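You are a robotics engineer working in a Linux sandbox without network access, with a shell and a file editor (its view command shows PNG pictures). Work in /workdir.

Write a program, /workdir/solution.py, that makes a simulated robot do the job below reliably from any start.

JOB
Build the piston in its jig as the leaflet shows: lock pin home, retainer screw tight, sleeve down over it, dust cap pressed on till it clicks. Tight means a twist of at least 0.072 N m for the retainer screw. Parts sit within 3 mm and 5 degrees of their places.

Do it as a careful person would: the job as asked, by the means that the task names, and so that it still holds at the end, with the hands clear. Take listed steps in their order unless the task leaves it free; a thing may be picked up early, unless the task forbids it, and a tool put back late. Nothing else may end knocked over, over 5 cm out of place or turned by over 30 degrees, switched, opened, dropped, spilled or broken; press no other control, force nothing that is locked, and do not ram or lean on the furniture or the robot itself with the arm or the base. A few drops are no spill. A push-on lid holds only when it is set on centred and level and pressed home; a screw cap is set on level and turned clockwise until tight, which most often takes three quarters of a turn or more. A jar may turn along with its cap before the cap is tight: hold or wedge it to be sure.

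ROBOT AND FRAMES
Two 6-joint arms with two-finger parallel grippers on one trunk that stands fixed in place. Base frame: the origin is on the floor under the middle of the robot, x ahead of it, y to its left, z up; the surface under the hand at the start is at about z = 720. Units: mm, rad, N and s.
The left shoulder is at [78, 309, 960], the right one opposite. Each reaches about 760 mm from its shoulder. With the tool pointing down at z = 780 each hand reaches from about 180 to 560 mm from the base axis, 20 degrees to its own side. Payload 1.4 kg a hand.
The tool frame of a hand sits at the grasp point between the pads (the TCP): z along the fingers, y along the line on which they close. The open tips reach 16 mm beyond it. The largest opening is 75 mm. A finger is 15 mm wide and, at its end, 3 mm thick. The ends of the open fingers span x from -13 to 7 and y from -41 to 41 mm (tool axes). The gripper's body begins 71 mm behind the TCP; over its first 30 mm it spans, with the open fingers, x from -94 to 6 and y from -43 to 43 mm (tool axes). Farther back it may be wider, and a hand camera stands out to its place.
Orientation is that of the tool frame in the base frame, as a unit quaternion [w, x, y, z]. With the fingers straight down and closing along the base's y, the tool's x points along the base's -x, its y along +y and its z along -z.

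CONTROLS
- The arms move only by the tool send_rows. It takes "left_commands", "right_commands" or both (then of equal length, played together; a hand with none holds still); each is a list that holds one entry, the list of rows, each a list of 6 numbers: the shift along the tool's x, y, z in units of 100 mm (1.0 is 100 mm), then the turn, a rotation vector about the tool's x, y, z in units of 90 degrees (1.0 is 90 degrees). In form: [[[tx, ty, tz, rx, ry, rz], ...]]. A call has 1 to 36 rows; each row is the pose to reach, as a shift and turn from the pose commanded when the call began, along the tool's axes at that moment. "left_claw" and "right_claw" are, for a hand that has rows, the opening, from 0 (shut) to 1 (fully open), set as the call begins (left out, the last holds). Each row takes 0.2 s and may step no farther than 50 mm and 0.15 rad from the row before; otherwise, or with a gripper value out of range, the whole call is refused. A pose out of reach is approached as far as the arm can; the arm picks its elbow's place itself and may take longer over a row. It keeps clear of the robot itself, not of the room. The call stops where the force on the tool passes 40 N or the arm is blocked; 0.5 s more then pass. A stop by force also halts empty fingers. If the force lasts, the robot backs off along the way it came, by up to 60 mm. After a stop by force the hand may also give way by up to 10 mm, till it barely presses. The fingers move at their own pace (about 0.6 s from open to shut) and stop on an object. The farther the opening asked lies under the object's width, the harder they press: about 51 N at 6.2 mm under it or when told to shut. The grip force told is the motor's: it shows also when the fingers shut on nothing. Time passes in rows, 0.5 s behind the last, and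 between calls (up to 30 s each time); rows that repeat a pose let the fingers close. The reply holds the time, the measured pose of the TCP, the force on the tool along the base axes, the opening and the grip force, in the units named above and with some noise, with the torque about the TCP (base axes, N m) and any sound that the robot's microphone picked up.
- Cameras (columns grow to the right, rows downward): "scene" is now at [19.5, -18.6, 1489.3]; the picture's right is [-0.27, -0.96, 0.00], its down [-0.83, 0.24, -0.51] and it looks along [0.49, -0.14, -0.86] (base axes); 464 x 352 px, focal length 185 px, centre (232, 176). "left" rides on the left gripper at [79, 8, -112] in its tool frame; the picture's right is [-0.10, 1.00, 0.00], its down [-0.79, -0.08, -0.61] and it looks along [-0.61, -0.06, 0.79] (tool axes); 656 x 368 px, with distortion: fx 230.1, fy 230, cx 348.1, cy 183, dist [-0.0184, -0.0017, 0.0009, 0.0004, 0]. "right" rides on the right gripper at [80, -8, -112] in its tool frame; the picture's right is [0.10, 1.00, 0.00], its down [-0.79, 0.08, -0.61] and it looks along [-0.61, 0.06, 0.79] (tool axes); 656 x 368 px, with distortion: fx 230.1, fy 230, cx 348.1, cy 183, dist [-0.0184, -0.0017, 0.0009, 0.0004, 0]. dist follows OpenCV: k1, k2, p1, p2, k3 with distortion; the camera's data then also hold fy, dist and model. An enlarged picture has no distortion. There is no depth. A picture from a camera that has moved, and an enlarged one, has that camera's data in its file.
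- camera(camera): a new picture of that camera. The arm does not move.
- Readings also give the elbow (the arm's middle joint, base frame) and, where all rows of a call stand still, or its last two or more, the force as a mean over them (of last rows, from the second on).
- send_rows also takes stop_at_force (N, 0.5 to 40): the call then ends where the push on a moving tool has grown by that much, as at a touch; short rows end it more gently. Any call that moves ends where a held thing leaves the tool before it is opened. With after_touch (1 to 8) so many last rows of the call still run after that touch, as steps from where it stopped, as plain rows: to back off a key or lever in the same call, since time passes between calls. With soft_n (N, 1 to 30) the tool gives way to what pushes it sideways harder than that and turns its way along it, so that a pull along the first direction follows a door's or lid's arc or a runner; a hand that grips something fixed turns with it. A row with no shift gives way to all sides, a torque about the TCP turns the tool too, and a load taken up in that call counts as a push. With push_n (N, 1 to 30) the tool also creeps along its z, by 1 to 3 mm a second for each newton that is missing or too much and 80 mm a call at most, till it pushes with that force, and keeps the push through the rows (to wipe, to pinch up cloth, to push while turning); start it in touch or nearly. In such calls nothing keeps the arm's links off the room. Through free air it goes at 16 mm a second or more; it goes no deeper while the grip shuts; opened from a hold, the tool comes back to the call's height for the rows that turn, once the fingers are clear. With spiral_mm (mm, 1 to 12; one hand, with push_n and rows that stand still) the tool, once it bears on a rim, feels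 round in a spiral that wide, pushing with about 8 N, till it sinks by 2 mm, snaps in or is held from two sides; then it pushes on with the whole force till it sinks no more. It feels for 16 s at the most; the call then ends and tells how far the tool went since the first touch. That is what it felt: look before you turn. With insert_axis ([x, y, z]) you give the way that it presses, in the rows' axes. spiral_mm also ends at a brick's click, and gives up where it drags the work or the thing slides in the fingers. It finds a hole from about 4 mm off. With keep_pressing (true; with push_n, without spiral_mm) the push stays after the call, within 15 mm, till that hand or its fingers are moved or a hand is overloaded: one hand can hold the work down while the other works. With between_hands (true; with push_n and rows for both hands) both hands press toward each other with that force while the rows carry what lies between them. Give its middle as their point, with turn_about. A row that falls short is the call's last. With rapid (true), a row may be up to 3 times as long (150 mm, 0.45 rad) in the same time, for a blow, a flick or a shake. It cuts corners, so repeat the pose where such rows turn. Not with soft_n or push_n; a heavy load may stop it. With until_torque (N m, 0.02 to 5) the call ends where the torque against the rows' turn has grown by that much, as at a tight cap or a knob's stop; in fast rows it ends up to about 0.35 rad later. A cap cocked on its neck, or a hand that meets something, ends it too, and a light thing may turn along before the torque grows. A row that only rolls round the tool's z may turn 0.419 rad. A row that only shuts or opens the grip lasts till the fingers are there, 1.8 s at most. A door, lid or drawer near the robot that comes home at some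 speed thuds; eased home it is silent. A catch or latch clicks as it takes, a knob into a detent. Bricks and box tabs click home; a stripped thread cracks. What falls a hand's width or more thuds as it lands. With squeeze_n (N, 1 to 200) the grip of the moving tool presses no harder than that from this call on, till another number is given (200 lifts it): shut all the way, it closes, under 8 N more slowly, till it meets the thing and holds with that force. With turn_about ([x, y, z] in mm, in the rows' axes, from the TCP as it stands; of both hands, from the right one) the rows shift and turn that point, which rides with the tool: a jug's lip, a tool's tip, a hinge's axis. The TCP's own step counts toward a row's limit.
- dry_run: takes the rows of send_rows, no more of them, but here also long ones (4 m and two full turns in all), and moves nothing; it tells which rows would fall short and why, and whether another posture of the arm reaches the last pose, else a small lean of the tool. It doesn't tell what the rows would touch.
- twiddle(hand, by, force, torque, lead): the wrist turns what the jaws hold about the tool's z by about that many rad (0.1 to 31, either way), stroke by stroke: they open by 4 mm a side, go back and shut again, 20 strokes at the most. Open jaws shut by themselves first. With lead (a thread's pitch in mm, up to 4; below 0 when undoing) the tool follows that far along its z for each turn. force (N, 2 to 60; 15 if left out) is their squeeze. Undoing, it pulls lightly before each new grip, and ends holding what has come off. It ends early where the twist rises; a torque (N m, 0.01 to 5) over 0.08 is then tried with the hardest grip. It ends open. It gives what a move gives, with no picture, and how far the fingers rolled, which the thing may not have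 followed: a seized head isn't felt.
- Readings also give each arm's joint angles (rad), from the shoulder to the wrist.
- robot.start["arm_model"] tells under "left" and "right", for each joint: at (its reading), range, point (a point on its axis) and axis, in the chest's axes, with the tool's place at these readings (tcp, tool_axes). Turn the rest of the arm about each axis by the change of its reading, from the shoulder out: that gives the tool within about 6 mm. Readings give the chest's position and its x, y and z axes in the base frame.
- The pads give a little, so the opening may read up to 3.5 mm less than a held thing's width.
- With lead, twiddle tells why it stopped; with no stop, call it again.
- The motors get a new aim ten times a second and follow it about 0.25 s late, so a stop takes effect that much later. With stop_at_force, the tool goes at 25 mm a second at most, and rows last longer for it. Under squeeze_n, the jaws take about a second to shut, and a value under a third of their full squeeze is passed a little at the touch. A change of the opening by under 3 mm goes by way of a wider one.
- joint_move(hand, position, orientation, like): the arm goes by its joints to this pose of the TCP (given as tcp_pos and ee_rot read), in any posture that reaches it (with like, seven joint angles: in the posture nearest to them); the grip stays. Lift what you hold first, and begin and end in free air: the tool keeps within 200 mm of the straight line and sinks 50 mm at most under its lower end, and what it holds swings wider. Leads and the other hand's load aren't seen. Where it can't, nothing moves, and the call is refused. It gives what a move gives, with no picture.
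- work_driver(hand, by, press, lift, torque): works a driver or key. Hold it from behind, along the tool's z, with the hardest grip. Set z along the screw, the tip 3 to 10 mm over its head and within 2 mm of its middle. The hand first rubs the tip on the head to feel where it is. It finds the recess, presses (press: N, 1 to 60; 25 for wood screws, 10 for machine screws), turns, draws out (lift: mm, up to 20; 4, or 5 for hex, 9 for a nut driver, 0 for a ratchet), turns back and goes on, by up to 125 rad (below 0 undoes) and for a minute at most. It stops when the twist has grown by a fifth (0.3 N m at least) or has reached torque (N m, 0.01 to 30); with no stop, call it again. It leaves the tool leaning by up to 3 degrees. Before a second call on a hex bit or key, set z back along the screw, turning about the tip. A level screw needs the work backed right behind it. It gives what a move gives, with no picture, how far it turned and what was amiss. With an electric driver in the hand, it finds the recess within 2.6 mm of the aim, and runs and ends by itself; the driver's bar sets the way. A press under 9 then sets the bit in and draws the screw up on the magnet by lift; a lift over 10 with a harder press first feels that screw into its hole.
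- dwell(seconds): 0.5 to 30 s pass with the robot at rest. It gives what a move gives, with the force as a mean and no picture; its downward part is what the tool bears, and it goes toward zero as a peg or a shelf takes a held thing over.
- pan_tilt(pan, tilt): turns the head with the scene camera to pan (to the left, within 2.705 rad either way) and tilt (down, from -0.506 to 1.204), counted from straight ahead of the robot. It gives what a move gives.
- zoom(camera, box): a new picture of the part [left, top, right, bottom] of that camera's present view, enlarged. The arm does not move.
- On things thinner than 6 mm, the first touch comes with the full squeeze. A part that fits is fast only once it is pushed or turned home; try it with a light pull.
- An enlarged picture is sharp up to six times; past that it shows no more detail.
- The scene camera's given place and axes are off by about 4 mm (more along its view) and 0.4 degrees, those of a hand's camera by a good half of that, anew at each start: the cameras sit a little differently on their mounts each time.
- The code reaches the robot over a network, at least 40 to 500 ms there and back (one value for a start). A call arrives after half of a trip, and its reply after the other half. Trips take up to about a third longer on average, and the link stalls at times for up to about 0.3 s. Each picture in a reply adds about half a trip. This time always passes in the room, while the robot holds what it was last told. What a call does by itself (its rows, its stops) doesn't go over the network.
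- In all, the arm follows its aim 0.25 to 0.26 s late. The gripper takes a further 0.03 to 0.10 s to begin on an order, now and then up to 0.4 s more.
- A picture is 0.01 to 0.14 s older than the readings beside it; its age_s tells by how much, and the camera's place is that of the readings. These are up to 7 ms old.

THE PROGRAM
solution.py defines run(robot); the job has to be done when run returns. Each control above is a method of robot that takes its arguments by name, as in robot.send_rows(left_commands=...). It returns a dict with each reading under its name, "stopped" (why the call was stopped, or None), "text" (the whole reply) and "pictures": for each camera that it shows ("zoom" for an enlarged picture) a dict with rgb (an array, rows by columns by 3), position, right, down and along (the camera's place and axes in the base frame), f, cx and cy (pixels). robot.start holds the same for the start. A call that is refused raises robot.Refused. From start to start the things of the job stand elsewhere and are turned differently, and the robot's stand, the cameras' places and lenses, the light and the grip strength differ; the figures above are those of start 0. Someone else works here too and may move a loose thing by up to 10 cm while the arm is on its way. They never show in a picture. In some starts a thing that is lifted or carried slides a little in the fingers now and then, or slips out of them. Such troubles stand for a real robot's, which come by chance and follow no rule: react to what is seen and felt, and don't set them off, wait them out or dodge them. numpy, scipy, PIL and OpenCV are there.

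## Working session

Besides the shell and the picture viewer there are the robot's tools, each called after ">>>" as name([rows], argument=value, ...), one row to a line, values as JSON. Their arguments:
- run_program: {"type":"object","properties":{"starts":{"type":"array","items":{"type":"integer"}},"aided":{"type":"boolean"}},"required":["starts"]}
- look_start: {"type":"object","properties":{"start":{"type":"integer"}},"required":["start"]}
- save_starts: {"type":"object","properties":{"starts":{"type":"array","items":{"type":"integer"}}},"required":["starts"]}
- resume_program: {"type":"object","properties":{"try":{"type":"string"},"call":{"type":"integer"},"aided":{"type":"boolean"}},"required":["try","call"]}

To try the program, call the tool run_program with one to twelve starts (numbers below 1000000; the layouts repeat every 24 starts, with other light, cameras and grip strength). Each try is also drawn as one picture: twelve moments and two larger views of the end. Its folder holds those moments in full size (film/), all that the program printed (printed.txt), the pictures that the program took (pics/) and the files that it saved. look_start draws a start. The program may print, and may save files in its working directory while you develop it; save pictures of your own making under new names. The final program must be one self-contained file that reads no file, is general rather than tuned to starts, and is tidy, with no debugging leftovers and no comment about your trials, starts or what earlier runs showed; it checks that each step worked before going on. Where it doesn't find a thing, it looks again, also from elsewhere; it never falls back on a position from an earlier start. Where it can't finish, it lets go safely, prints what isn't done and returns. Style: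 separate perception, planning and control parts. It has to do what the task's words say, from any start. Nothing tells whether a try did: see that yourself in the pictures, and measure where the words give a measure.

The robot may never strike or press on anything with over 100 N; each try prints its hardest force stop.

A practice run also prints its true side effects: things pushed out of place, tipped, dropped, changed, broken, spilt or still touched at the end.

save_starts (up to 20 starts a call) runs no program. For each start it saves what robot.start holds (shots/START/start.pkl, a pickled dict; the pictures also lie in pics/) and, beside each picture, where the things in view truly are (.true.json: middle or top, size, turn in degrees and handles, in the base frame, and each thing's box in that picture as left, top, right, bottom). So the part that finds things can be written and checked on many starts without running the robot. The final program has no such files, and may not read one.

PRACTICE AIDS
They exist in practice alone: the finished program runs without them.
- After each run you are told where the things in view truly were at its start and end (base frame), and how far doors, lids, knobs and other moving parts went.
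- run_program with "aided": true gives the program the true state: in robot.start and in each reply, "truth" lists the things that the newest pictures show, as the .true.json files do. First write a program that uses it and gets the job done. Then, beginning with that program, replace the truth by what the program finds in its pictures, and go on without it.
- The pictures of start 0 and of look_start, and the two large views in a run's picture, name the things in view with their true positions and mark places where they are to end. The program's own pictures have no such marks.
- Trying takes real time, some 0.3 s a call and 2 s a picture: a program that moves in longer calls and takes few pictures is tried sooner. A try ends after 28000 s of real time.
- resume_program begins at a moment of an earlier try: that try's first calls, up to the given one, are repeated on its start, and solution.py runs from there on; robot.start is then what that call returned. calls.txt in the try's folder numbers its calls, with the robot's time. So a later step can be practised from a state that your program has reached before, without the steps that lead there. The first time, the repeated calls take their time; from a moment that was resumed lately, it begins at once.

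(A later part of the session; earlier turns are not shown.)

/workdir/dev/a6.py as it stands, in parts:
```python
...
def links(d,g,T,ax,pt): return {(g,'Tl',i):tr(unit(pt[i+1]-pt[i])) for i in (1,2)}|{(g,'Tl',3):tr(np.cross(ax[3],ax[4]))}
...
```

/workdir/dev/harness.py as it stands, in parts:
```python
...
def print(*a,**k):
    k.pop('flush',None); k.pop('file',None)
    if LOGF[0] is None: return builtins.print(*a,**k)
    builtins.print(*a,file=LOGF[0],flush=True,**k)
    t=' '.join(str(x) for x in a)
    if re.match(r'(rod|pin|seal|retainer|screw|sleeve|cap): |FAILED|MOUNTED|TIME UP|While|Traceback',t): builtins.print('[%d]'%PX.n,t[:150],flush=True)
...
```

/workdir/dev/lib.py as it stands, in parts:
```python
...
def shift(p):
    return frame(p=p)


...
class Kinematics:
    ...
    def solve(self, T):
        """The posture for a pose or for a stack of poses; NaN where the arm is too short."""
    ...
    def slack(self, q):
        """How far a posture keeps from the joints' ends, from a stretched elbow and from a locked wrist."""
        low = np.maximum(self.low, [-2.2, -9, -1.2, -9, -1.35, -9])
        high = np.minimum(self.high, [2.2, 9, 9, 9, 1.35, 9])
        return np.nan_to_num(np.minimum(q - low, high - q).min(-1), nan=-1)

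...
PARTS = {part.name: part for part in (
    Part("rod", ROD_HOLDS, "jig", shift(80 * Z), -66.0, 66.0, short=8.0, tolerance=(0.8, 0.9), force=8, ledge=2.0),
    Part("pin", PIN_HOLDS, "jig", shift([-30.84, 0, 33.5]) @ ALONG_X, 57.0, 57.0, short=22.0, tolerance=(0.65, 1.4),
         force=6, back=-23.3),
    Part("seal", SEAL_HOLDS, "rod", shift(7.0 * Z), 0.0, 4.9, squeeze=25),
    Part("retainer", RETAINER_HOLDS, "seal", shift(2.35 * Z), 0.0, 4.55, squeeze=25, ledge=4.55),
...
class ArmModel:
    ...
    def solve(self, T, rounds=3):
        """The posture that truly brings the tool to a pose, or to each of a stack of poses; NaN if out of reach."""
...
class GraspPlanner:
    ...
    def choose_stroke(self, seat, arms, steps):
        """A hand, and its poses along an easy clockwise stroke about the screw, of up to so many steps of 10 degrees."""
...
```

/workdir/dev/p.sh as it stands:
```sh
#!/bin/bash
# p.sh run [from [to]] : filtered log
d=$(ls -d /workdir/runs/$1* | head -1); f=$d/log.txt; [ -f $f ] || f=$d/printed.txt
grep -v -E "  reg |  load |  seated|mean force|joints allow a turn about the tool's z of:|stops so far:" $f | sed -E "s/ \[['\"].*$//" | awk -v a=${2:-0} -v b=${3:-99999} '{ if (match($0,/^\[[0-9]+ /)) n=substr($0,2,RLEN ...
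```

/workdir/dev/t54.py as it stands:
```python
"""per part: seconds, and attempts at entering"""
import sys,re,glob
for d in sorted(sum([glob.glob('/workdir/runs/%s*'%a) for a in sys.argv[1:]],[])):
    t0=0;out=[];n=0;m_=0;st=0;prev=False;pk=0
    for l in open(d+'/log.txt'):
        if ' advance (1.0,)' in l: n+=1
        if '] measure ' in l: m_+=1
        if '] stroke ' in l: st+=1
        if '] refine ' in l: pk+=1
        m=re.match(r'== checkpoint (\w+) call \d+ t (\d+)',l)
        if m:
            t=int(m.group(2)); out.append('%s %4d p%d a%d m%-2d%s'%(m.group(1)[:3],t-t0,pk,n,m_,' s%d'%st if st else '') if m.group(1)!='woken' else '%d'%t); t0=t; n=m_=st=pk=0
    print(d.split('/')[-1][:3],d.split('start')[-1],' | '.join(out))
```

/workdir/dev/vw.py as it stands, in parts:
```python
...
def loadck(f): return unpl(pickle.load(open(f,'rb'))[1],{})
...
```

>>> run_program(starts=[42,46,37,51,34,73])

```text
start 42: the program ran to its end; ended at 1943 s after 799 calls; force stops 0; side effects: none; picture: runs/034_start42/film.png
truly, at the start (base frame, mm): piston rod middle [236.0, 280.0, 741.0], turned -167.0 degrees; lock pin middle [328.0, 65.0, 729.0], turned -121.0 degrees; cup seal middle [327.0, -125.0, 745.0], turned -94.0 degrees; cup retainer middle [321.0, -205.0, 745.0], turned -94.0 degrees; flanged sleeve middle [464.0, 301.0, 746.0], turned 65.0 degrees; dust cap middle [585.0, 21.0, 730.0], turned 110.0 degrees; white seal board middle [325.0, -150.0, 733.0], turned -94.0 degrees; electric cross screwdriver middle [549.0, -250.0, 879.0], turned -90.0 degrees; way bar (green end pushed in: it drives in; red: o middle [544.0, -250.0, 828.0], slid to 5.0 (shut -5.0, open 5.0); piston fork middle [530.0, 200.0, 758.0], turned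 -90.0 degrees; electric cross screwdriver shaft middle [550.0, -250.0, 775.0], turned to -0.0 degrees (shut 0.0, open 360.0)
truly, at the end (base frame, mm): piston rod middle [470.0, 1.0, 773.0], turned -92.0 degrees; lock pin middle [455.0, 0.0, 753.0], turned -89.0 degrees; cup seal middle [470.0, 1.0, 810.0], turned -74.0 degrees; cup retainer middle [470.0, 1.0, 813.0], turned -104.0 degrees; flanged sleeve middle [470.0, 1.0, 804.0], turned 26.0 degrees; dust cap middle [470.0, 0.0, 836.0], turned 100.0 degrees; electric cross screwdriver middle [549.0, -250.0, 879.0], turned -90.0 degrees; way bar (green end pushed in: it drives in; red: o middle [544.0, -250.0, 828.0], slid to 5.0 (shut -5.0, open 5.0); white seal board middle [325.0, -150.0, 733.0], turned -94.0 degrees; electric cross screwdriver shaft middle [550.0, -250.0, 775.0], turned to -0.0 degrees (shut 0.0, open 360.0); piston fork middle [530.0, 200.0, 758.0], turned -90.0 degrees
truly, parts that move: way bar (green end pushed in: it drives in; red: o slides from -5 (shut) to 5 (open) mm: 5 at the start, 5 to 5 on the way, 5 at the end; electric cross screwdriver shaft turns from 0 (shut) to 360 (open) degrees: -0 at the start, -0 to -0 on the way, -0 at the end
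[799] MOUNTED ['jig', 'rod', 'pin', 'seal', 'retainer', 'screw', 'sleeve', 'cap'] t 1943

start 46: the program ran to its end; ended at 1702 s after 718 calls; force stops 0; side effects: none; picture: runs/034_start46/film.png
truly, at the start (base frame, mm): piston rod middle [579.0, -190.0, 741.0], turned 110.0 degrees; lock pin middle [310.0, 222.0, 729.0], turned -151.0 degrees; cup seal middle [341.0, -255.0, 745.0], turned -119.0 degrees; cup retainer middle [302.0, -325.0, 745.0], turned -119.0 degrees; flanged sleeve middle [336.0, 85.0, 746.0], turned 68.0 degrees; retainer screw middle [393.0, 1.0, 728.0], turned 167.0 degrees; dust cap middle [674.0, 220.0, 730.0], turned 7.0 degrees; white seal board middle [329.0, -277.0, 733.0], turned -119.0 degrees; piston fork middle [530.0, 100.0, 758.0], turned -90.0 degrees; electric cross screwdriver middle [549.0, -350.0, 879.0], turned -90.0 degrees; way bar (green end pushed in: it drives in; red: o middle [544.0, -350.0, 828.0], slid to 5.0 (shut -5.0, open 5.0); electric cross screwdriver shaft middle [550.0, -350.0, 775.0], turned to -0.0 degrees (shut 0.0, open 360.0)
truly, at the end (base frame, mm): lock pin middle [455.0, -100.0, 753.0], turned -90.0 degrees; cup seal middle [470.0, -99.0, 810.0], turned -116.0 degrees; cup retainer middle [470.0, -99.0, 813.0], turned -53.0 degrees; flanged sleeve middle [470.0, -99.0, 804.0], turned 46.0 degrees; retainer screw middle [470.0, -100.0, 813.0], turned 69.0 degrees; dust cap middle [470.0, -99.0, 835.0], turned -36.0 degrees; white seal board middle [329.0, -277.0, 733.0], turned -119.0 degrees; electric cross screwdriver middle [549.0, -350.0, 879.0], turned -90.0 degrees; way bar (green end pushed in: it drives in; red: o middle [544.0, -350.0, 828.0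], slid to 5.0 (shut -5.0, open 5.0); electric cross screwdriver shaft middle [550.0, -350.0, 775.0], turned to -0.0 degrees (shut 0.0, open 360.0)
truly, parts that move: way bar (green end pushed in: it drives in; red: o slides from -5 (shut) to 5 (open) mm: 5 at the start, 5 to 5 on the way, 5 at the end; electric cross screwdriver shaft turns from 0 (shut) to 360 (open) degrees: -0 at the start, -0 to -0 on the way, -0 at the end
[72] rod: the rod slipped out of the fingers
[585] sleeve: the sleeve slipped out of the fingers
[718] MOUNTED ['jig', 'rod', 'pin', 'seal', 'retainer', 'screw', 'sleeve', 'cap'] t 1701

start 37: the program ran to its end; ended at 1522 s after 702 calls; force stops 0; side effects: none; picture: runs/034_start37/film.png
truly, at the start (base frame, mm): piston rod middle [593.0, -261.0, 741.0], turned -151.0 degrees; lock pin middle [479.0, 113.0, 729.0], turned -9.0 degrees; cup seal middle [351.0, -291.0, 745.0], turned -72.0 degrees; cup retainer middle [375.0, -367.0, 745.0], turned -72.0 degrees; flanged sleeve middle [502.0, 271.0, 746.0], turned -96.0 degrees; retainer screw middle [444.0, -542.0, 728.0], turned 5.0 degrees; dust cap middle [373.0, 124.0, 730.0], turned -114.0 degrees; white seal board middle [358.0, -315.0, 733.0], turned -72.0 degrees; piston fork middle [580.0, 50.0, 758.0], turned -90.0 degrees; electric cross screwdriver middle [599.0, -400.0, 879.0], turned -90.0 degrees; way bar (green end pushed in: it drives in; red: o middle [594.0, -400.0, 828.0], slid to 5.0 (shut -5.0, open 5.0); electric cross screwdriver shaft middle [600.0, -400.0, 775.0], turned to -0.0 degrees (shut 0.0, open 360.0)
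truly, at the end (base frame, mm): piston rod middle [521.0, -150.0, 773.0], turned 90.0 degrees; lock pin middle [505.0, -150.0, 753.0], turned -91.0 degrees; cup seal middle [521.0, -150.0, 810.0], turned -54.0 degrees; cup retainer middle [520.0, -150.0, 813.0], turned -55.0 degrees; flanged sleeve middle [521.0, -150.0, 804.0], turned -136.0 degrees; retainer screw middle [521.0, -150.0, 813.0], turned -17.0 degrees; dust cap middle [521.0, -150.0, 835.0], turned -144.0 degrees; white seal board middle [358.0, -315.0, 733.0], turned -72.0 degrees; electric cross screwdriver middle [599.0, -400.0, 879.0], turned -90.0 degrees; way bar (green end pushed in: it drives in; red: o middle [594.0, -400.0, 828.0], slid to 5.0 (shut -5.0, open 5.0); electric cross screwdriver shaft middle [600.0, -400.0, 775.0], turned to -0.0 degrees (shut 0.0, open 360.0)
truly, parts that move: way bar (green end pushed in: it drives in; red: o slides from -5 (shut) to 5 (open) mm: 5 at the start, 5 to 5 on the way, 5 at the end; electric cross screwdriver shaft turns from 0 (shut) to 360 (open) degrees: -0 at the start, -0 to -0 on the way, -0 at the end
[702] MOUNTED ['jig', 'rod', 'pin', 'seal', 'retainer', 'screw', 'sleeve', 'cap'] t 1522

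start 51: the program ran to its end; ended at 1665 s after 758 calls; force stops 0; side effects: none; picture: runs/034_start51/film.png
truly, at the start (base frame, mm): piston rod middle [428.0, 29.0, 739.0], turned -142.0 degrees; lock pin middle [393.0, -13.0, 729.0], turned 160.0 degrees; cup seal middle [458.0, -172.0, 745.0], turned -82.0 degrees; cup retainer middle [469.0, -251.0, 745.0], turned -82.0 degrees; flanged sleeve middle [315.0, 54.0, 746.0], turned 95.0 degrees; retainer screw middle [298.0, -9.0, 728.0], turned -170.0 degrees; dust cap middle [627.0, 117.0, 730.0], turned -73.0 degrees; electric cross screwdriver middle [599.0, -200.0, 879.0], turned -90.0 degrees; white seal board middle [461.0, -196.0, 733.0], turned -82.0 degrees; way bar (green end pushed in: it drives in; red: o middle [594.0, -200.0, 828.0], slid to 5.0 (shut -5.0, open 5.0); piston fork middle [580.0, 250.0, 758.0], turned -90.0 degrees
truly, at the end (base frame, mm): piston rod middle [520.0, 49.0, 773.0], turned 90.0 degrees; lock pin middle [505.0, 50.0, 753.0], turned -90.0 degrees; cup seal middle [520.0, 49.0, 810.0], turned -58.0 degrees; cup retainer middle [520.0, 49.0, 813.0], turned -48.0 degrees; flanged sleeve middle [520.0, 49.0, 804.0], turned 128.0 degrees; retainer screw middle [520.0, 49.0, 813.0], turned 164.0 degrees; dust cap middle [520.0, 49.0, 836.0], turned 4.0 degrees; white seal board middle [461.0, -196.0, 733.0], turned -82.0 degrees; electric cross screwdriver middle [599.0, -200.0, 879.0], turned -90.0 degrees; way bar (green end pushed in: it drives in; red: o middle [594.0, -200.0, 828.0], slid to 5.0 (shut -5.0, open 5.0)
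truly, parts that move: way bar (green end pushed in: it drives in; red: o slides from -5 (shut) to 5 (open) mm: 5 at the start, 5 to 5 on the way, 5 at the end; electric cross screwdriver shaft turns from 0 (shut) to 360 (open) degrees: -0 at the start, -0 to -0 on the way, -0 at the end
[412] screw: the left arm cannot reach there
[414] screw: the left arm cannot reach there
[416] screw: the left arm cannot reach there
[418] screw: the left arm cannot reach there
[672] cap: the fingers did not shut on the cap as they should
[758] MOUNTED ['jig', 'rod', 'pin', 'seal', 'retainer', 'screw', 'sleeve', 'cap'] t 1664

start 34: the program ran to its end; ended at 1635 s after 733 calls; force stops 0; side effects: none; picture: runs/034_start34/film.png
truly, at the start (base frame, mm): piston rod middle [246.0, 124.0, 741.0], turned -7.0 degrees; lock pin middle [568.0, -62.0, 729.0], turned -8.0 degrees; cup seal middle [399.0, -215.0, 745.0], turned -108.0 degrees; cup retainer middle [373.0, -291.0, 745.0], turned -108.0 degrees; flanged sleeve middle [363.0, 294.0, 746.0], turned -127.0 degrees; dust cap middle [646.0, 360.0, 730.0], turned 134.0 degrees; piston fork middle [530.0, 200.0, 758.0], turned -90.0 degrees; electric cross screwdriver middle [549.0, -250.0, 879.0], turned -90.0 degrees; white seal board middle [391.0, -239.0, 733.0], turned -108.0 degrees; way bar (green end pushed in: it drives in; red: o middle [544.0, -250.0, 828.0], slid to 5.0 (shut -5.0, open 5.0); electric cross screwdriver shaft middle [550.0, -250.0, 775.0], turned to -0.0 degrees (shut 0.0, open 360.0)
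truly, at the end (base frame, mm): piston rod middle [471.0, -1.0, 773.0], turned -91.0 degrees; lock pin middle [455.0, 0.0, 753.0], turned -90.0 degrees; cup seal middle [470.0, 0.0, 810.0], turned -79.0 degrees; cup retainer middle [470.0, 0.0, 813.0], turned -70.0 degrees; flanged sleeve middle [470.0, -1.0, 804.0], turned -165.0 degrees; dust cap middle [470.0, -1.0, 835.0], turned 93.0 degrees; white seal board middle [391.0, -239.0, 733.0], turned -108.0 degrees; electric cross screwdriver middle [549.0, -250.0, 879.0], turned -90.0 degrees; way bar (green end pushed in: it drives in; red: o middle [544.0, -250.0, 828.0], slid to 5.0 (shut -5.0, open 5.0); electric cross screwdriver shaft middle [550.0, -250.0, 775.0], turned to -0.0 degrees (shut 0.0, open 360.0); piston fork middle [530.0, 200.0, 758.0], turned -90.0 degrees
truly, parts that move: way bar (green end pushed in: it drives in; red: o slides from -5 (shut) to 5 (open) mm: 5 at the start, 5 to 5 on the way, 5 at the end; electric cross screwdriver shaft turns from 0 (shut) to 360 (open) degrees: -0 at the start, -0 to -0 on the way, -0 at the end
[317] screw: the fingers do not get round the screw
[733] MOUNTED ['jig', 'rod', 'pin', 'seal', 'retainer', 'screw', 'sleeve', 'cap'] t 1635

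start 73: the program ran to its end; ended at 1468 s after 690 calls; force stops 0; side effects: none; picture: runs/034_start73/film.png
truly, at the start (base frame, mm): piston rod middle [454.0, -198.0, 736.0], turned 14.0 degrees; lock pin middle [430.0, -258.0, 729.0], turned 67.0 degrees; cup seal middle [465.0, -397.0, 745.0], turned -69.0 degrees; cup retainer middle [493.0, -472.0, 745.0], turned -69.0 degrees; flanged sleeve middle [462.0, 113.0, 746.0], turned -157.0 degrees; dust cap middle [430.0, -25.0, 730.0], turned 72.0 degrees; white seal board middle [474.0, -420.0, 733.0], turned -69.0 degrees
truly, at the end (base frame, mm): piston rod middle [570.0, -201.0, 773.0], turned 88.0 degrees; lock pin middle [555.0, -200.0, 753.0], turned -90.0 degrees; flanged sleeve middle [570.0, -201.0, 804.0], turned 168.0 degrees; dust cap middle [571.0, -201.0, 836.0], turned 44.0 degrees; white seal board middle [474.0, -420.0, 733.0], turned -69.0 degrees; electric cross screwdriver middle [649.0, -450.0, 879.0], turned -90.0 degrees; way bar (green end pushed in: it drives in; red: o middle [644.0, -450.0, 828.0], slid to 5.0 (shut -5.0, open 5.0)
truly, parts that move: way bar (green end pushed in: it drives in; red: o slides from -5 (shut) to 5 (open) mm: 5 at the start, 5 to 5 on the way, 5 at the end; electric cross screwdriver shaft turns from 0 (shut) to 360 (open) degrees: -0 at the start, -0 to -0 on the way, -0 at the end
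[690] MOUNTED ['jig', 'rod', 'pin', 'seal', 'retainer', 'screw', 'sleeve', 'cap'] t 1468
```

```bash
cd /workdir; python3 dev/t54.py 034 033; W=200 X="line_up|lean" dev/p.sh 034_start51 365 440
```

```text
033 18 161 | rod 1067 p2 a1 m4  | pin  187 p1 a1 m3  | sea  123 p1 a1 m4  | ret  124 p1 a1 m5  | scr  657 p1 a1 m4  s18 | sle  125 p1 a1 m4  | cap  206 p1 a1 m4 
033 19 130 | rod  137 p2 a1 m3  | pin  154 p1 a1 m5  | sea   73 p1 a1 m4  | ret  126 p1 a2 m9  | scr  566 p1 a1 m3  s20 | sle  105 p1 a1 m5  | cap  162 p1 a1 m4 
033 20 137 | rod  115 p2 a1 m3  | pin  153 p1 a1 m3  | sea   91 p1 a1 m5  | ret   71 p1 a1 m3  | scr  522 p1 a1 m3  s18 | sle  134 p1 a1 m5  | cap  153 p1 a1 m4 
033 21 142 | rod  160 p1 a1 m4  | pin  237 p2 a1 m5  | sea   78 p1 a1 m3  | ret   94 p1 a1 m4  | scr  634 p1 a1 m3  s21 | sle  105 p1 a1 m4  | cap  206 p1 a1 m6 
033 22 138 | rod  548 p2 a6 m23 | pin  230 p1 a1 m5  | sea   93 p1 a1 m4  | ret  131 p1 a1 m3  | scr  527 p1 a1 m4  s18 | sle  134 p1 a1 m4  | cap  237 p1 a2 m8 
033 23 148 | rod  256 p2 a1 m5  | pin  204 p1 a1 m5  | sea  110 p1 a1 m5  | ret   94 p1 a1 m4  | scr  643 p1 a1 m5  s18 | sle  103 p1 a1 m3  | cap  171 p1 a1 m4 
034 34 164 | rod   73 p1 a1 m3  | pin  230 p2 a1 m4  | sea   85 p1 a1 m3  | ret   81 p1 a1 m3  | scr  661 p2 a1 m4  s20 | sle  104 p1 a1 m3  | cap  224 p1 a1 m5 
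034 37 151 | rod   91 p1 a1 m4  | pin  184 p1 a1 m4  | sea   91 p1 a1 m4  | ret   90 p1 a1 m3  | scr  600 p1 a1 m4  s19 | sle  121 p1 a1 m5  | cap  179 p1 a1 m5 
034 42 163 | rod  157 p2 a1 m4  | pin  217 p1 a1 m5  | sea  103 p1 a1 m3  | ret  156 p1 a1 m5  | scr  780 p1 a1 m3  s24 | sle  181 p1 a1 m5  | cap  171 p1 a1 m4 
034 46 155 | rod  232 p3 a1 m3  | pin  190 p1 a1 m4  | sea   98 p1 a1 m4  | ret  120 p1 a1 m5  | scr  559 p1 a1 m3  s18 | sle  169 p2 a1 m3  | cap  161 p1 a1 m3 
034 51 158 | rod   92 p1 a1 m4  | pin  150 p1 a1 m3  | sea   97 p1 a1 m5  | ret  120 p1 a1 m5  | scr  617 p1 a1 m4  s18 | sle  205 p1 a3 m12 | cap  210 p2 a1 m4 
034 73 151 | rod   94 p1 a1 m5  | pin  210 p2 a1 m5  | sea  103 p1 a1 m3  | ret   69 p1 a1 m3  | scr  578 p1 a1 m3  s18 | sle  106 p1 a1 m4  | cap  142 p1 a1 m3 
[365 776s] jaws l 0 -> 7.7
[367 784s] jaws l 21.0 -> 21.0
[367 784s] stroke 15 met 0.048 Mz 0.066 tw 0.030 w 7.7 end [-0.3   2.66  0.71] seat [-0.92  0.83]
[373 798s] jaws l 0 -> 7.7
[375 806s] jaws l 21.0 -> 20.8
[375 806s] stroke 15 met 0.03 Mz 0.056 tw 0.005 w 7.7 end [-1.71 -1.8   1.14] seat [1.09 0.74]
[381 820s] advance (0.8,) off [ 1.99 -0.93  1.11] rot [0.08 0.05 0.44]
[382 822s] jaws l 0 -> 7.7
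[384 830s] jaws l 21.0 -> 20.6
[384 830s] stroke 15 met 0.027 Mz 0.035 tw 0.020 w 7.7 end [-0.71  0.1   0.81] seat [0.3  0.61]
[390 844s] advance (0.8,) off [-1.08  0.11  0.76] rot [ 0.2   0.47 -0.37]
[391 846s] jaws l 0 -> 7.8
[393 854s] jaws l 21.0 -> 20.9
[393 854s] stroke 15 met 0.047 Mz 0.075 tw 0.019 w 7.9 end [-1.82 -0.23  0.51] seat [0.14 1.04]
[397 862s] line l off [-4.37  3.16 -3.03] rot [0.68 1.   0.22]
[398 863s] line l off [ 1.8  -0.22 -0.11] rot [-0.11 -0.52 -0.16]
[400 868s] advance (0.8,) off [0.08 0.58 1.31] rot [-0.13 -0.49  1.17]
[401 870s] advance (1.5,) off [0.03 0.51 1.21] rot [-0.14 -0.49  1.17]
[402 872s] jaws l 0 -> 8.1
[404 880s] jaws l 21.0 -> 20.9
[404 880s] stroke 15 met 0.033 Mz 0.037 tw 0.028 w 8.1 end [-0.1  -0.14  1.28] seat [0.96 0.85]
[409 892s] advance (0.8,) off [ 0.18 -0.35  0.69] rot [-0.18 -0.16 -0.06]
[410 894s] jaws l 0 -> 7.7
[412 903s] jaws l 21.0 -> 20.9
[412 903s] stroke 15 met 0.046 Mz 0.046 tw 0.046 w 7.7 end [-0.52  0.58  0.61] seat [0.95 0.97]
screw: the left arm cannot reach there
[414 906s] jaws l 32.9 -> 32.8
screw: the left arm cannot reach there
[416 909s] jaws l 44.8 -> 44.4
screw: the left arm cannot reach there
[418 912s] jaws l 56.4 -> 56.7
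screw: the left arm cannot reach there
[424 928s] inspect screw score 0.55 edges 0.62 worst 0.57 col 0.98 [-0.61  0.1   2.53 -1.31  0.3  10.4 ] misfit [2.53 0.61 1.35]
[424 928s] choose_stroke left 15 tilt 30
[424 928s] choose_stroke left 7 tilt 15
[426 941s] jaws l 21.0 -> 20.8
[429 953s] line l off [ 1.63 -1.1  -2.54] rot [-0.16 -0.32  0.11]
[432 956s] advance (0.8,) off [-0.42 -0.25  0.68] rot [ 0.4   0.25 -0.02]
[433 958s] jaws l 0 -> 7.9
[435 968s] jaws l 21.0 -> 20.9
[435 968s] stroke 15 met 0.039 Mz 0.070 tw 0.008 w 7.9 end [-0.56  1.25  0.59] seat [1.   0.27]
```

```bash
cd /workdir; W=200 X="lean" dev/p.sh 034_start51 640 700; echo; W=200 X="lean" dev/p.sh 034_start34 280 345
```

```text
[640 1430s] feed None left 0.1
[645 1431s] measure sleeve tip [ 1.27 -0.07  0.77] axis [-0.49  0.07] spin 10.0
[647 1436s] jaws l 69.2 -> 69.7
[648 1439s] line l off [ 1.99 -1.35  5.17] rot [-0.44 -0.66 -0.03]
[652 1439s] inspect sleeve score 0.57 edges 0.61 worst 0.47 col 0.94 [ 1.3  -0.03  0.64  0.04 -0.   10.09] misfit [0.64 1.3  0.04]
== checkpoint sleeve call 652 t 1439 cpu 242
== real 1423
[660 1455s] choose cap left hold 0 seat cost 2.6 spare 17 skew 0 tilt 35 slope 0 | tilt 35 slope 0
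[661 1459s] jaws l 75.0 -> 74.7
[663 1465s] examine cap left  0.67 at [630.45 130.36 728.76] [-0.  0.  1.] moved [2.66 0.04 0.  ] turn [-0.06 -0.12  1.13] dz 0.1 scores [0.67]
[664 1468s] line l off [ 2.11 -0.    2.09] rot [-0.12 -0.61  0.12]
[665 1470s] line l off [0.77 1.5  0.31] rot [-0.03 -0.22  0.16]
[666 1470s] refine cap score 0.07 seen 1.00 moved [0. 0. 0.] turn [0. 0. 0.] dz -0.1
[667 1472s] line l off [-0.04 -0.23  0.44] rot [ 0.05 -0.14 -0.02]
[668 1474s] advance (-0.3,) off [ 0.1   1.43 -1.  ] rot [ 0.09 -0.05  0.12]
[669 1476s] jaws l 0 -> 0.0
[671 1479s] jaws l 39.8 -> 40.0
[672 1482s] line l off [-1.02  0.35 -6.94] rot [0.14 0.37 0.03]
cap: the fingers did not shut on the cap as they should
[685 1488s] likely cap [[562.0, 184.0, 729.0]]
[686 1496s] jaws l 75.0 -> 74.9
[688 1501s] examine cap left {'fallen': True} 0.6 at [563.52 184.81 728.6 ] [-0.  0.  1.] moved [ 1.87  0.66 -0.02] turn [-0.05 -0.08 -4.  ] dz 1.1 scores [0.6  0.39 0.25 0.19]
[688 1501s] choose cap left hold 0 seat cost 2.9 spare 17 skew 0 tilt 25 slope 0 | tilt 25 slope 0
[690 1512s] examine cap left  0.65 at [563.25 184.19 728.6 ] [-0. -0.  1.] moved [-0.27 -0.62  0.  ] turn [ 0.16 -0.12  0.17] dz 0.1 scores [0.65]
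[691 1514s] line l off [-1.69  0.6  -0.55] rot [-0.24  0.14  0.2 ]
[692 1516s] line l off [1.09 0.69 0.43] rot [-0.06 -0.24 -0.24]
[693 1516s] refine cap score 0.70 seen 1.00 moved [-0.56 -0.82  0.  ] turn [-0.14  0.08 -0.  ] dz -0.1
[694 1519s] line l off [0.93 0.9  0.46] rot [-0.04  0.07  0.09]
[695 1521s] advance (-0.3,) off [ 1.17  2.46 -0.13] rot [-0.03  0.1   0.2 ]
[696 1522s] line l off [-3.98  1.81 -8.94] rot [0.2  1.15 0.02]
[697 1524s] line l off [ 0.47  1.57 -1.33] rot [-0.05  0.05  0.08]
[698 1526s] line_up True lead 1 miss [-0.47 -0.77  0.65  0.34 -0.17 -0.3 ]
[699 1528s] advance (-3,) off [3.63 0.06 4.41] rot [-0.8  -0.61  0.49]
[700 1530s] advance (-0.3,) off [ 2.94 -0.02  2.09] rot [-0.78 -0.55  0.47]

[282 624s] measure retainer tip [-0.67  0.25  3.09] axis [ 0.22 -0.04] spin 9.9
[284 630s] jaws r 54.2 -> 54.0
[285 633s] line r off [ 0.89  0.26 -3.98] rot [-0.04  0.22 -0.06]
[289 633s] inspect retainer score 0.62 edges 0.70 worst 0.63 col 0.87 [ 0.03  0.11  0.49 -0.36  0.47  9.87] misfit [0.49 0.11 0.58]
== checkpoint retainer call 289 t 633 cpu 149
== real 552
[297 647s] choose screw right hold 0 seat cost 5.0 spare 18 skew 0 tilt 40 slope 0 | tilt 40 slope 0
[298 651s] jaws r 75.0 -> 75.3
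[300 658s] examine screw right  0.77 at [518.25 -70.28 727.49] [-0. -0.  1.] moved [3.19 1.94 0.  ] turn [ 0.16 -0.09  0.01] dz 2.1 scores [0.77]
[301 660s] line r off [1.78 1.28 2.05] rot [ 0.13 -0.63  0.25]
[302 662s] line r off [1.24 0.77 1.58] rot [ 0.09 -0.3  -0.12]
[303 662s] refine screw score 0.78 seen 1.00 moved [-0.44 -0.41  0.  ] turn [-0.09 -0.23 -0.  ] dz 0.7
[304 665s] line r off [0.98 0.97 4.  ] rot [ 0.14 -0.14  0.09]
[305 667s] advance (-0.3,) off [0.84 0.9  4.87] rot [ 0.22 -0.03 -0.03]
[306 669s] advance (-0.3,) off [0.66 0.91 4.89] rot [0.21 0.03 0.01]
[307 670s] line r off [-2.02 -0.62 -8.78] rot [-0.07  0.83 -0.05]
[308 672s] line r off [ 1.48 -0.38 -0.38] rot [-0.06 -0.2  -0.13]
[309 674s] line_up True lead 1 miss [-0.36 -0.43  0.43 -0.14 -0.09  0.  ]
[310 676s] advance (-3,) off [2.75 1.62 5.49] rot [ 0.6  -0.58  0.04]
[311 678s] advance (-0.3,) off [2.53 2.45 5.33] rot [ 0.61 -0.56  0.13]
[312 680s] advance (-0.3,) off [2.52 2.42 5.23] rot [ 0.6  -0.55  0.11]
[313 682s] line r off [ 0.82 -0.28 -0.35] rot [-0.07 -0.07 -0.13]
[314 684s] line r off [ 0.42  0.1  -1.21] rot [-0.04 -0.11 -0.13]
[314 684s] line_up True lead 1 miss [-0.78 -0.2   0.6   0.02  0.06  0.06]
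[315 686s] advance (-3,) off [3.36 1.26 5.18] rot [ 0.27 -0.89 -0.1 ]
[316 688s] advance (-0.3,) off [3.24 1.43 4.92] rot [ 0.26 -0.88 -0.08]
[317 690s] advance (-0.3,) off [3.24 1.43 4.92] rot [ 0.26 -0.88 -0.08]
screw: the fingers do not get round the screw
[319 693s] jaws r 38.9 -> 39.3
[320 696s] line r off [2.67 0.   0.94] rot [ 0.08 -0.3  -0.05]
[333 702s] likely screw [[508.0, -71.0, 739.0], [515.0, -72.0, 727.0], [375.0, -273.0, 727.0], [440.0, -14.0, 739.0], [451.0, 18.0, 735.0]]
[334 713s] jaws r 75.0 -> 74.9
[336 720s] examine screw right {'fallen': True} 0.59 at [517.96 -72.01 727.5 ] [-0. -0.  1.] moved [ 10.35  -0.79 -11.49] turn [ 0.01 -0.07  0.  ] dz -0.3 scores [0.59 0.46 0.53 0.38]
[336 720s] choose screw right hold 0 seat cost 5.8 spare 18 skew 0 tilt 20 slope 0 | tilt 19 slope 0
[338 731s] examine screw right  0.62 at [517.14 -72.22 727.5 ] [-0. -0.  1.] moved [-0.82 -0.21  0.  ] turn [ 0.07  0.   -3.59] dz -0.1 scores [0.62]
[339 733s] line r off [0.29 1.42 0.05] rot [ 0.04 -0.46 -0.13]
[340 735s] line r off [-1.59 -0.26 -0.31] rot [-0.01  0.35 -0.12]
[341 735s] refine screw score 0.69 seen 1.00 moved [-0.01 -0.61  0.  ] turn [0.15 0.19 0.  ] dz -0.5
[342 737s] line r off [-0.34 -1.09  0.19] rot [-0.3   0.12 -0.08]
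[343 739s] advance (-0.3,) off [-0.59 -0.32  1.02] rot [-0.28  0.13 -0.02]
[344 741s] advance (-0.3,) off [-0.7   0.13  1.02] rot [-0.26  0.12  0.01]
[345 743s] jaws r 0 -> 7.8
```

```bash
cd /workdir; cat src/22_kinematics.py; sed -n 404,424p runs/034_start51/calls.txt | cut -c1-200; grep -h "refine" runs/03[0-4]*/log.txt | sed -E 's/.*refine (\w+) score ([0-9.]+) seen ([0-9.]+).*/\1 \2 \3/' | sort -k2,2n | head -24 | tr '\n' ';'
```

```text
class Kinematics:
    """One arm as its motors know it. Angles count from the posture with the upper arm up and the tool down."""

    JOINTS = [0, 1, 3, 4, 5, 6]
    REST = np.array([0, 0, 1, 1, 1, 0]) * np.pi / 2
    AXES = np.array([Z, Y, Y, Y, X, Z])

    def __init__(self, model, chest):
        at, span, points, axes = (np.array(model[k])[self.JOINTS] for k in ("at", "range", "point", "axis"))
        T = chest
        for i in range(6):
            axis, point = unit(axes[i]), points[i].copy()
            axes[i], points[i] = T[:3, :3] @ axis, place(T, point)
            T = T @ shift(point) @ spin(axis, self.REST[i] - at[i]) @ shift(-point)
        self.sign = np.sign(np.sum(axes * self.AXES, 1))
        self.low, self.high = np.sort(self.sign[:, None] * (span - self.REST[:, None]), 1).T
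        wrist = np.array([points[5, 0], 0, points[4, 2]])
        self.base = points[0] * [1, 1, 0]
        self.links = np.diff([self.base, *points[1:4], wrist], axis=0) * [1, 0, 1]
        self.reach = (place(T, model["tcp"]) - wrist) * [-1, 0, -1]

    def from_readings(self, joints):
        return self.sign * (np.array(joints)[self.JOINTS] - self.REST)

    def to_readings(self, q):
        return np.insert(self.sign * q + self.REST, 2, 0).tolist()

    def chain(self, q):
        """The tool's pose, and each joint's axis and a point on it; q may be a stack of postures."""
        q = np.asarray(q, float)
        R, p = np.eye(3), self.base + np.zeros(q.shape[:-1] + (3,))
        axes, points = [], []
        for i in range(6):
            R = R @ rotation(q[..., i, None] * self.AXES[i])
            axes.append(R @ self.AXES[i])
            points.append(p)
            if i < 4:
                p = p + R @ self.links[i]
        R = R @ DOWN[:3, :3]
        return frame(R, p + R @ self.reach), np.stack(axes, -2), np.stack(points, -2)

    def pose(self, q):
        return self.chain(q)[0]

    def jacobian(self, q, point=(0, 0, 0)):
        """Shift of a point of the tool and turn of the tool (rows) for a turn of each joint (columns)."""
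        T, axes, points = self.chain(q)
        return np.vstack([np.cross(axes, place(T, point) - points).T, axes.T])

    def solve(self, T):
        """The posture for a pose or for a stack of poses; NaN where the arm is too short."""
        R = T[..., :3, :3]
        wrist = T[..., :3, 3] - R @ self.reach - self.base
        swing = bearing(wrist)
        R = rotation(-swing[..., None] * Z) @ R @ DOWN[:3, :3]
        pitch = np.arctan2(R[..., 0, 2], R[..., 2, 2])
        yaw, roll = -np.arcsin(np.clip(R[..., 1, 2], -1, 1)), np.arctan2(R[..., 1, 0], R[..., 1, 1])
        shoulder, upper, fore, neck = self.links[:, 2] + 1j * self.links[:, 0]
        span = wrist[..., 2] + 1j * norm(wrist[..., :2], axis=-1) - shoulder - neck * np.exp(1j * pitch)
        cosine = (abs(span) ** 2 - abs(upper) ** 2 - abs(fore) ** 2) / (2 * abs(upper * fore))
        elbow = np.arccos(np.where(abs(cosine) < 1, cosine, np.nan)) - np.angle(fore / upper)
        with np.errstate(invalid="ignore"):
            lift = np.angle(span / (upper + fore * np.exp(1j * elbow)))
        return np.stack([swing, lift, elbow, wrap(pitch - lift - elbow), yaw, roll], -1)

    def slack(self, q):
        """How far a posture keeps from the joints' ends, from a stretched elbow and from a locked wrist."""
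        low = np.maximum(self.low, [-2.2, -9, -1.2, -9, -1.35, -9])
        high = np.minimum(self.high, [2.2, 9, 9, 9, 1.35, 9])
        return np.nan_to_num(np.minimum(q - low, high - q).min(-1), nan=-1)

    def nearest(self, q, T, weights=(12, 12, 12, 1200, 1200, 1200), trust=1500):
        """Joint angles refined by a reading of the tool's pose, which is finer than their own."""
        A, weights = self.pose(q), np.array(weights)
        miss = np.r_[T[:3, 3] - A[:3, 3], rotation_vector(T[:3, :3] @ A[:3, :3].T)] * weights
        J = self.jacobian(q) * weights[:, None]
        return q + np.linalg.solve(J.T @ J + np.eye(6) * trust ** 2, J.T @ miss)
404 880.5 s send_rows
405 886.8 s send_rows
406 887.0 s zoom
407 887.3 s zoom
408 890.0 s send_rows
409 892.0 s send_rows
410 894.1 s send_rows
411 900.5 s send_rows
412 902.6 s send_rows
413 903.9 s send_rows
414 906.0 s send_rows
415 907.2 s send_rows
416 909.2 s send_rows
417 910.5 s send_rows
418 912.5 s send_rows
419 920.1 s send_rows
420 927.5 s send_rows
421 927.6 s zoom
422 928.0 s zoom
423 928.4 s zoom
424 928.8 s zoom
cap 0.07 1.00;rod 0.32 1.00;pin 0.33 1.00;cap 0.36 1.00;pin 0.36 0.54;pin 0.38 1.00;screw 0.38 1.00;pin 0.39 1.00;pin 0.39 1.00;pin 0.39 1.00;pin 0.39 1.00;pin 0.40 1.00;pin 0.41 1.00;rod 0.41 1.00;rod 0.41 1.00;rod 0.41 1.00;pin 0.42 1.00;pin 0.42 1.00;screw 0.42 1.00;pin 0.43 1.00;sleeve 0.43 1.00;pin 0.44 1.00;rod 0.44 0.92;rod 0.44 0.96;
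```

```bash
cd /workdir; W=200 X="line_up|lean" dev/p.sh 034_start51 325 366 | head -30; python3 - <<'EOF'
import numpy as np
np.set_printoptions(precision=3,suppress=True,linewidth=170)
L=[l.split() for l in open('/workdir/runs/034_start51/lag.txt')]
A=[(p[0],p[1],np.array(p[2:],float)) for p in L]
for i,(s,w,a) in enumerate(A):
    if s=='left' and abs(a[:6]).max()>1.4 and 80<i<175: print(i,w,a[:6],a[36:42]*57.3)
EOF
```

```text
[330 693s] measure screw tip [ 0.33 -0.27 14.9 ] axis [-0.25 -0.07] spin 10.4
[331 697s] advance (1.0,) off [-1.32  0.6  -0.44] rot [0.57 0.55 0.38]
[331 697s] feed None left 1.0
[336 698s] measure screw tip [ 0.21 -0.25  5.01] axis [ 0.08 -1.13] spin 10.4
[338 707s] jaws l 18.8 -> 18.6
[339 710s] line l off [ 0.03  0.05 -5.  ] rot [0.28 0.48 0.01]
[343 710s] inspect screw score 0.68 edges 0.71 worst 0.70 col 0.98 [ 0.28 -0.59  5.04  0.28 -0.7  10.41] misfit [5.04 0.66 0.75]
[343 710s] choose_stroke left 15 tilt 15
[343 710s] choose_stroke left 7 tilt 15
[345 725s] jaws l 21.0 -> 21.0
[347 734s] line l off [ 0.59  1.23 -6.29] rot [0.2  0.37 0.37]
[356 751s] jaws l 0 -> 7.9
[358 760s] jaws l 21.0 -> 20.7
[358 760s] stroke 15 met 0.024 Mz 0.068 tw -0.019 w 7.9 end [-1.89  1.22  2.16] seat [-1.21  0.8 ]
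[364 774s] advance (0.8,) off [-0.23 -0.03  0.69] rot [-0.39  0.36 -0.41]
[365 776s] jaws l 0 -> 7.7
88 follow [-0.894  0.639  0.426 -1.405 -0.149 -0.335] [ 0.064 -0.082 -0.265 -0.225 -0.025 -0.022]
123 follow [-0.541  0.458  0.307 -1.508 -0.194 -0.442] [-0.179  0.026  0.7    0.185 -0.045 -0.255]
126 follow [-0.588  1.216 -1.173 -0.083  0.494  1.473] [-0.179  0.026  0.7    0.185 -0.045 -0.255]
127 follow [-0.588  1.192 -1.035 -0.197  0.495  1.475] [-0.179  0.026  0.7    0.185 -0.045 -0.255]
128 follow [-0.587  1.194 -1.039 -0.194  0.494  1.475] [-0.179  0.026  0.7    0.185 -0.045 -0.255]
129 nudge [-0.588  1.192 -1.019 -0.184  0.494  1.479] [-0.144  0.026  0.7    0.197 -0.084 -0.379]
130 nudge [-0.588  1.192 -1.027 -0.187  0.494  1.478] [-0.141  0.026  0.7    0.355 -0.104 -0.353]
131 nudge [-0.588  1.204 -1.061 -0.177  0.494  1.478] [-0.14   0.026  0.7   -0.227 -0.076 -0.351]
132 nudge [-0.588  1.203 -1.054 -0.175  0.494  1.478] [-0.15   0.099  0.7   -0.316 -0.069 -0.326]
133 follow [-0.588  1.169 -1.006 -0.209  0.494  1.473] [-0.15   0.099  0.7   -0.316 -0.069 -0.326]
134 nudge [-0.588  1.18  -0.996 -0.212  0.494  1.475] [-0.171  0.099  0.7    0.112 -0.087 -0.366]
135 nudge [-0.589  1.178 -0.99  -0.206  0.495  1.49 ] [-0.14   0.099  0.38  -0.24  -0.152 -0.366]
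136 nudge [-0.589  1.179 -0.995 -0.214  0.496  1.491] [-0.126  0.048  0.38   0.221 -0.166 -0.407]
137 follow [-0.589  1.161 -0.978 -0.223  0.494  1.475] [-0.126  0.048  0.38   0.221 -0.166 -0.407]
138 nudge [-0.592  1.178 -0.99  -0.22   0.501  1.477] [-0.034  0.048  0.38   0.217 -0.166 -0.443]
139 nudge [-0.592  1.18  -0.993 -0.211  0.501  1.495] [-0.034  0.048  0.559 -0.307 -0.166 -0.443]
140 nudge [-0.593  1.179 -0.995 -0.219  0.508  1.484] [ 0.018  0.129  0.559  0.139 -0.166 -0.443]
141 follow [-0.588  1.168 -0.992 -0.212  0.497  1.47 ] [ 0.018  0.129  0.559  0.139 -0.166 -0.443]
142 nudge [-0.588  1.184 -1.015 -0.208  0.498  1.484] [-0.033  0.129  0.559  0.164 -0.205 -0.443]
143 follow [-0.588  1.184 -1.021 -0.197  0.495  1.473] [-0.033  0.129  0.559  0.164 -0.205 -0.443]
144 nudge [-0.589  1.189 -1.013 -0.2    0.495  1.48 ] [-0.092  0.129  0.559  0.399 -0.205 -0.443]
145 nudge [-0.589  1.187 -1.028 -0.199  0.495  1.471] [-0.079  0.246  0.559  0.343 -0.198 -0.443]
146 follow [-0.588  1.176 -1.006 -0.206  0.495  1.473] [-0.079  0.246  0.559  0.343 -0.198 -0.443]
147 nudge [-0.588  1.187 -1.018 -0.207  0.495  1.475] [-0.15   0.246  0.559  0.465 -0.198 -0.413]
148 follow [-0.588  1.179 -1.009 -0.208  0.496  1.473] [-0.15   0.246  0.559  0.465 -0.198 -0.413]
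149 nudge [-0.588  1.195 -1.025 -0.195  0.495  1.484] [-0.185  0.246  0.559 -0.046 -0.208 -0.413]
150 nudge [-0.588  1.196 -1.035 -0.197  0.489  1.47 ] [-0.172  0.19   0.559  0.076 -0.208 -0.413]
151 follow [-0.587  1.177 -1.016 -0.204  0.494  1.473] [-0.172  0.19   0.559  0.076 -0.208 -0.413]
152 nudge [-0.589  1.189 -1.011 -0.203  0.495  1.484] [-0.136  0.19   0.559  0.383 -0.308 -0.413]
```

```bash
cd /workdir/dev; cat > t60.py <<'EOF'
from vw import *
c=loadck('/workdir/runs/034_start51/ck_retainer.pkl'); b=c.bench
seat=shift(b.seat(PARTS['screw'])[:3,3]); arm,long=c.grasps.choose_stroke(seat,c.arms,14); print(arm.side,len(long),arm.kinematics.low,arm.kinematics.high)
print('stretch at',-np.angle((arm.kinematics.links[2,2]+1j*arm.kinematics.links[2,0])/(arm.kinematics.links[1,2]+1j*arm.kinematics.links[1,0])))
for h in (0,5,25,40):
    q=arm.model.solve(shift(h*Z)@long); print(h,'elbow',q[:,2],'\n   slack',arm.kinematics.slack(q))
print(arm.kinematics.solve(long)[:,2])
print(arm.model.solve(long))
EOF
python3 t60.py; python3 - <<'EOF'
import numpy as np
np.set_printoptions(precision=3,suppress=True,linewidth=170)
L=[l.split() for l in open('/workdir/runs/034_start51/lag.txt')]
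A=[(p[0],p[1],np.array(p[2:],float)) for p in L]
for i,(s,w,a) in enumerate(A):
    if 150<i<165: print(i,s,w,a[:6])
EOF
```

```text
left 15 [-3.02 -1.54 -1.54 -3.11 -1.54 -2.06] [ 2.58  2.06  1.48 -0.03  1.54  2.06]
stretch at -1.3304896109841513
0 elbow [-1.01 -0.94 -0.88 -0.84 -0.81 -0.78 -0.77 -0.76 -0.76 -0.78 -0.8  -0.83 -0.87 -0.92 -0.99] 
   slack [0.19 0.26 0.32 0.36 0.39 0.42 0.43 0.44 0.44 0.42 0.4  0.37 0.33 0.28 0.21]
5 elbow [-1.04 -0.96 -0.9  -0.86 -0.82 -0.8  -0.78 -0.78 -0.78 -0.79 -0.81 -0.85 -0.89 -0.94 -1.02] 
   slack [0.16 0.24 0.3  0.34 0.38 0.4  0.42 0.42 0.42 0.41 0.39 0.35 0.31 0.26 0.18]
25 elbow [-1.27 -1.1  -1.01 -0.95 -0.91 -0.88 -0.86 -0.86 -0.86 -0.87 -0.9  -0.94 -0.99 -1.07 -1.19] 
   slack [-0.07  0.1   0.19  0.25  0.29  0.32  0.34  0.34  0.34  0.33  0.3   0.26  0.21  0.13  0.01]
40 elbow [  nan   nan -1.14 -1.06 -1.   -0.96 -0.94 -0.94 -0.94 -0.96 -0.99 -1.04 -1.11 -1.27   nan] 
   slack [-1.   -1.    0.06  0.14  0.2   0.24  0.26  0.26  0.26  0.24  0.21  0.16  0.09 -0.07 -1.  ]
[-0.93 -0.87 -0.82 -0.78 -0.75 -0.73 -0.72 -0.72 -0.72 -0.73 -0.75 -0.78 -0.82 -0.87 -0.93]
[[-0.49  1.18 -1.01 -0.25  0.21  1.2 ]
 [-0.49  1.15 -0.94 -0.33  0.19  1.02]
 [-0.49  1.12 -0.88 -0.4   0.17  0.85]
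 [-0.49  1.1  -0.84 -0.46  0.14  0.67]
 [-0.49  1.08 -0.81 -0.5   0.1   0.5 ]
 [-0.49  1.07 -0.78 -0.53  0.06  0.33]
 [-0.49  1.06 -0.77 -0.55  0.01  0.16]
 [-0.49  1.06 -0.76 -0.56 -0.03 -0.01]
 [-0.49  1.06 -0.76 -0.56 -0.08 -0.18]
 [-0.49  1.06 -0.78 -0.54 -0.12 -0.35]
 [-0.49  1.07 -0.8  -0.51 -0.16 -0.52]
 [-0.49  1.09 -0.83 -0.47 -0.2  -0.7 ]
 [-0.49  1.11 -0.87 -0.42 -0.23 -0.87]
 [-0.49  1.14 -0.92 -0.36 -0.26 -1.05]
 [-0.49  1.17 -0.99 -0.28 -0.28 -1.23]]
151 left follow [-0.587  1.177 -1.016 -0.204  0.494  1.473]
152 left nudge [-0.589  1.189 -1.011 -0.203  0.495  1.484]
153 left follow [-0.497  1.09  -0.856 -0.44   0.148  0.671]
154 left nudge [-0.498  1.101 -0.871 -0.432  0.148  0.68 ]
155 left follow [-0.497  1.105 -0.882 -0.425  0.146  0.657]
156 left nudge [-0.498  1.113 -0.895 -0.422  0.148  0.689]
157 right follow [ 0.357  0.526  0.487 -1.974  0.384 -0.864]
158 left follow [ 0.572  0.003  0.175 -0.205  0.006 -0.578]
159 right follow [-0.568  0.023  0.195 -0.217 -0.002  0.57 ]
160 left follow [-0.755  0.339  0.521 -1.191 -0.15  -0.325]
161 left follow [-0.743  0.382  0.546 -1.264 -0.139 -0.338]
162 left follow [-0.747  0.427  0.576 -1.343 -0.141 -0.337]
163 left follow [-0.747  0.459  0.585 -1.376 -0.152 -0.328]
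164 left follow [-0.479  0.908 -0.664 -0.59  -0.078 -0.065]
```

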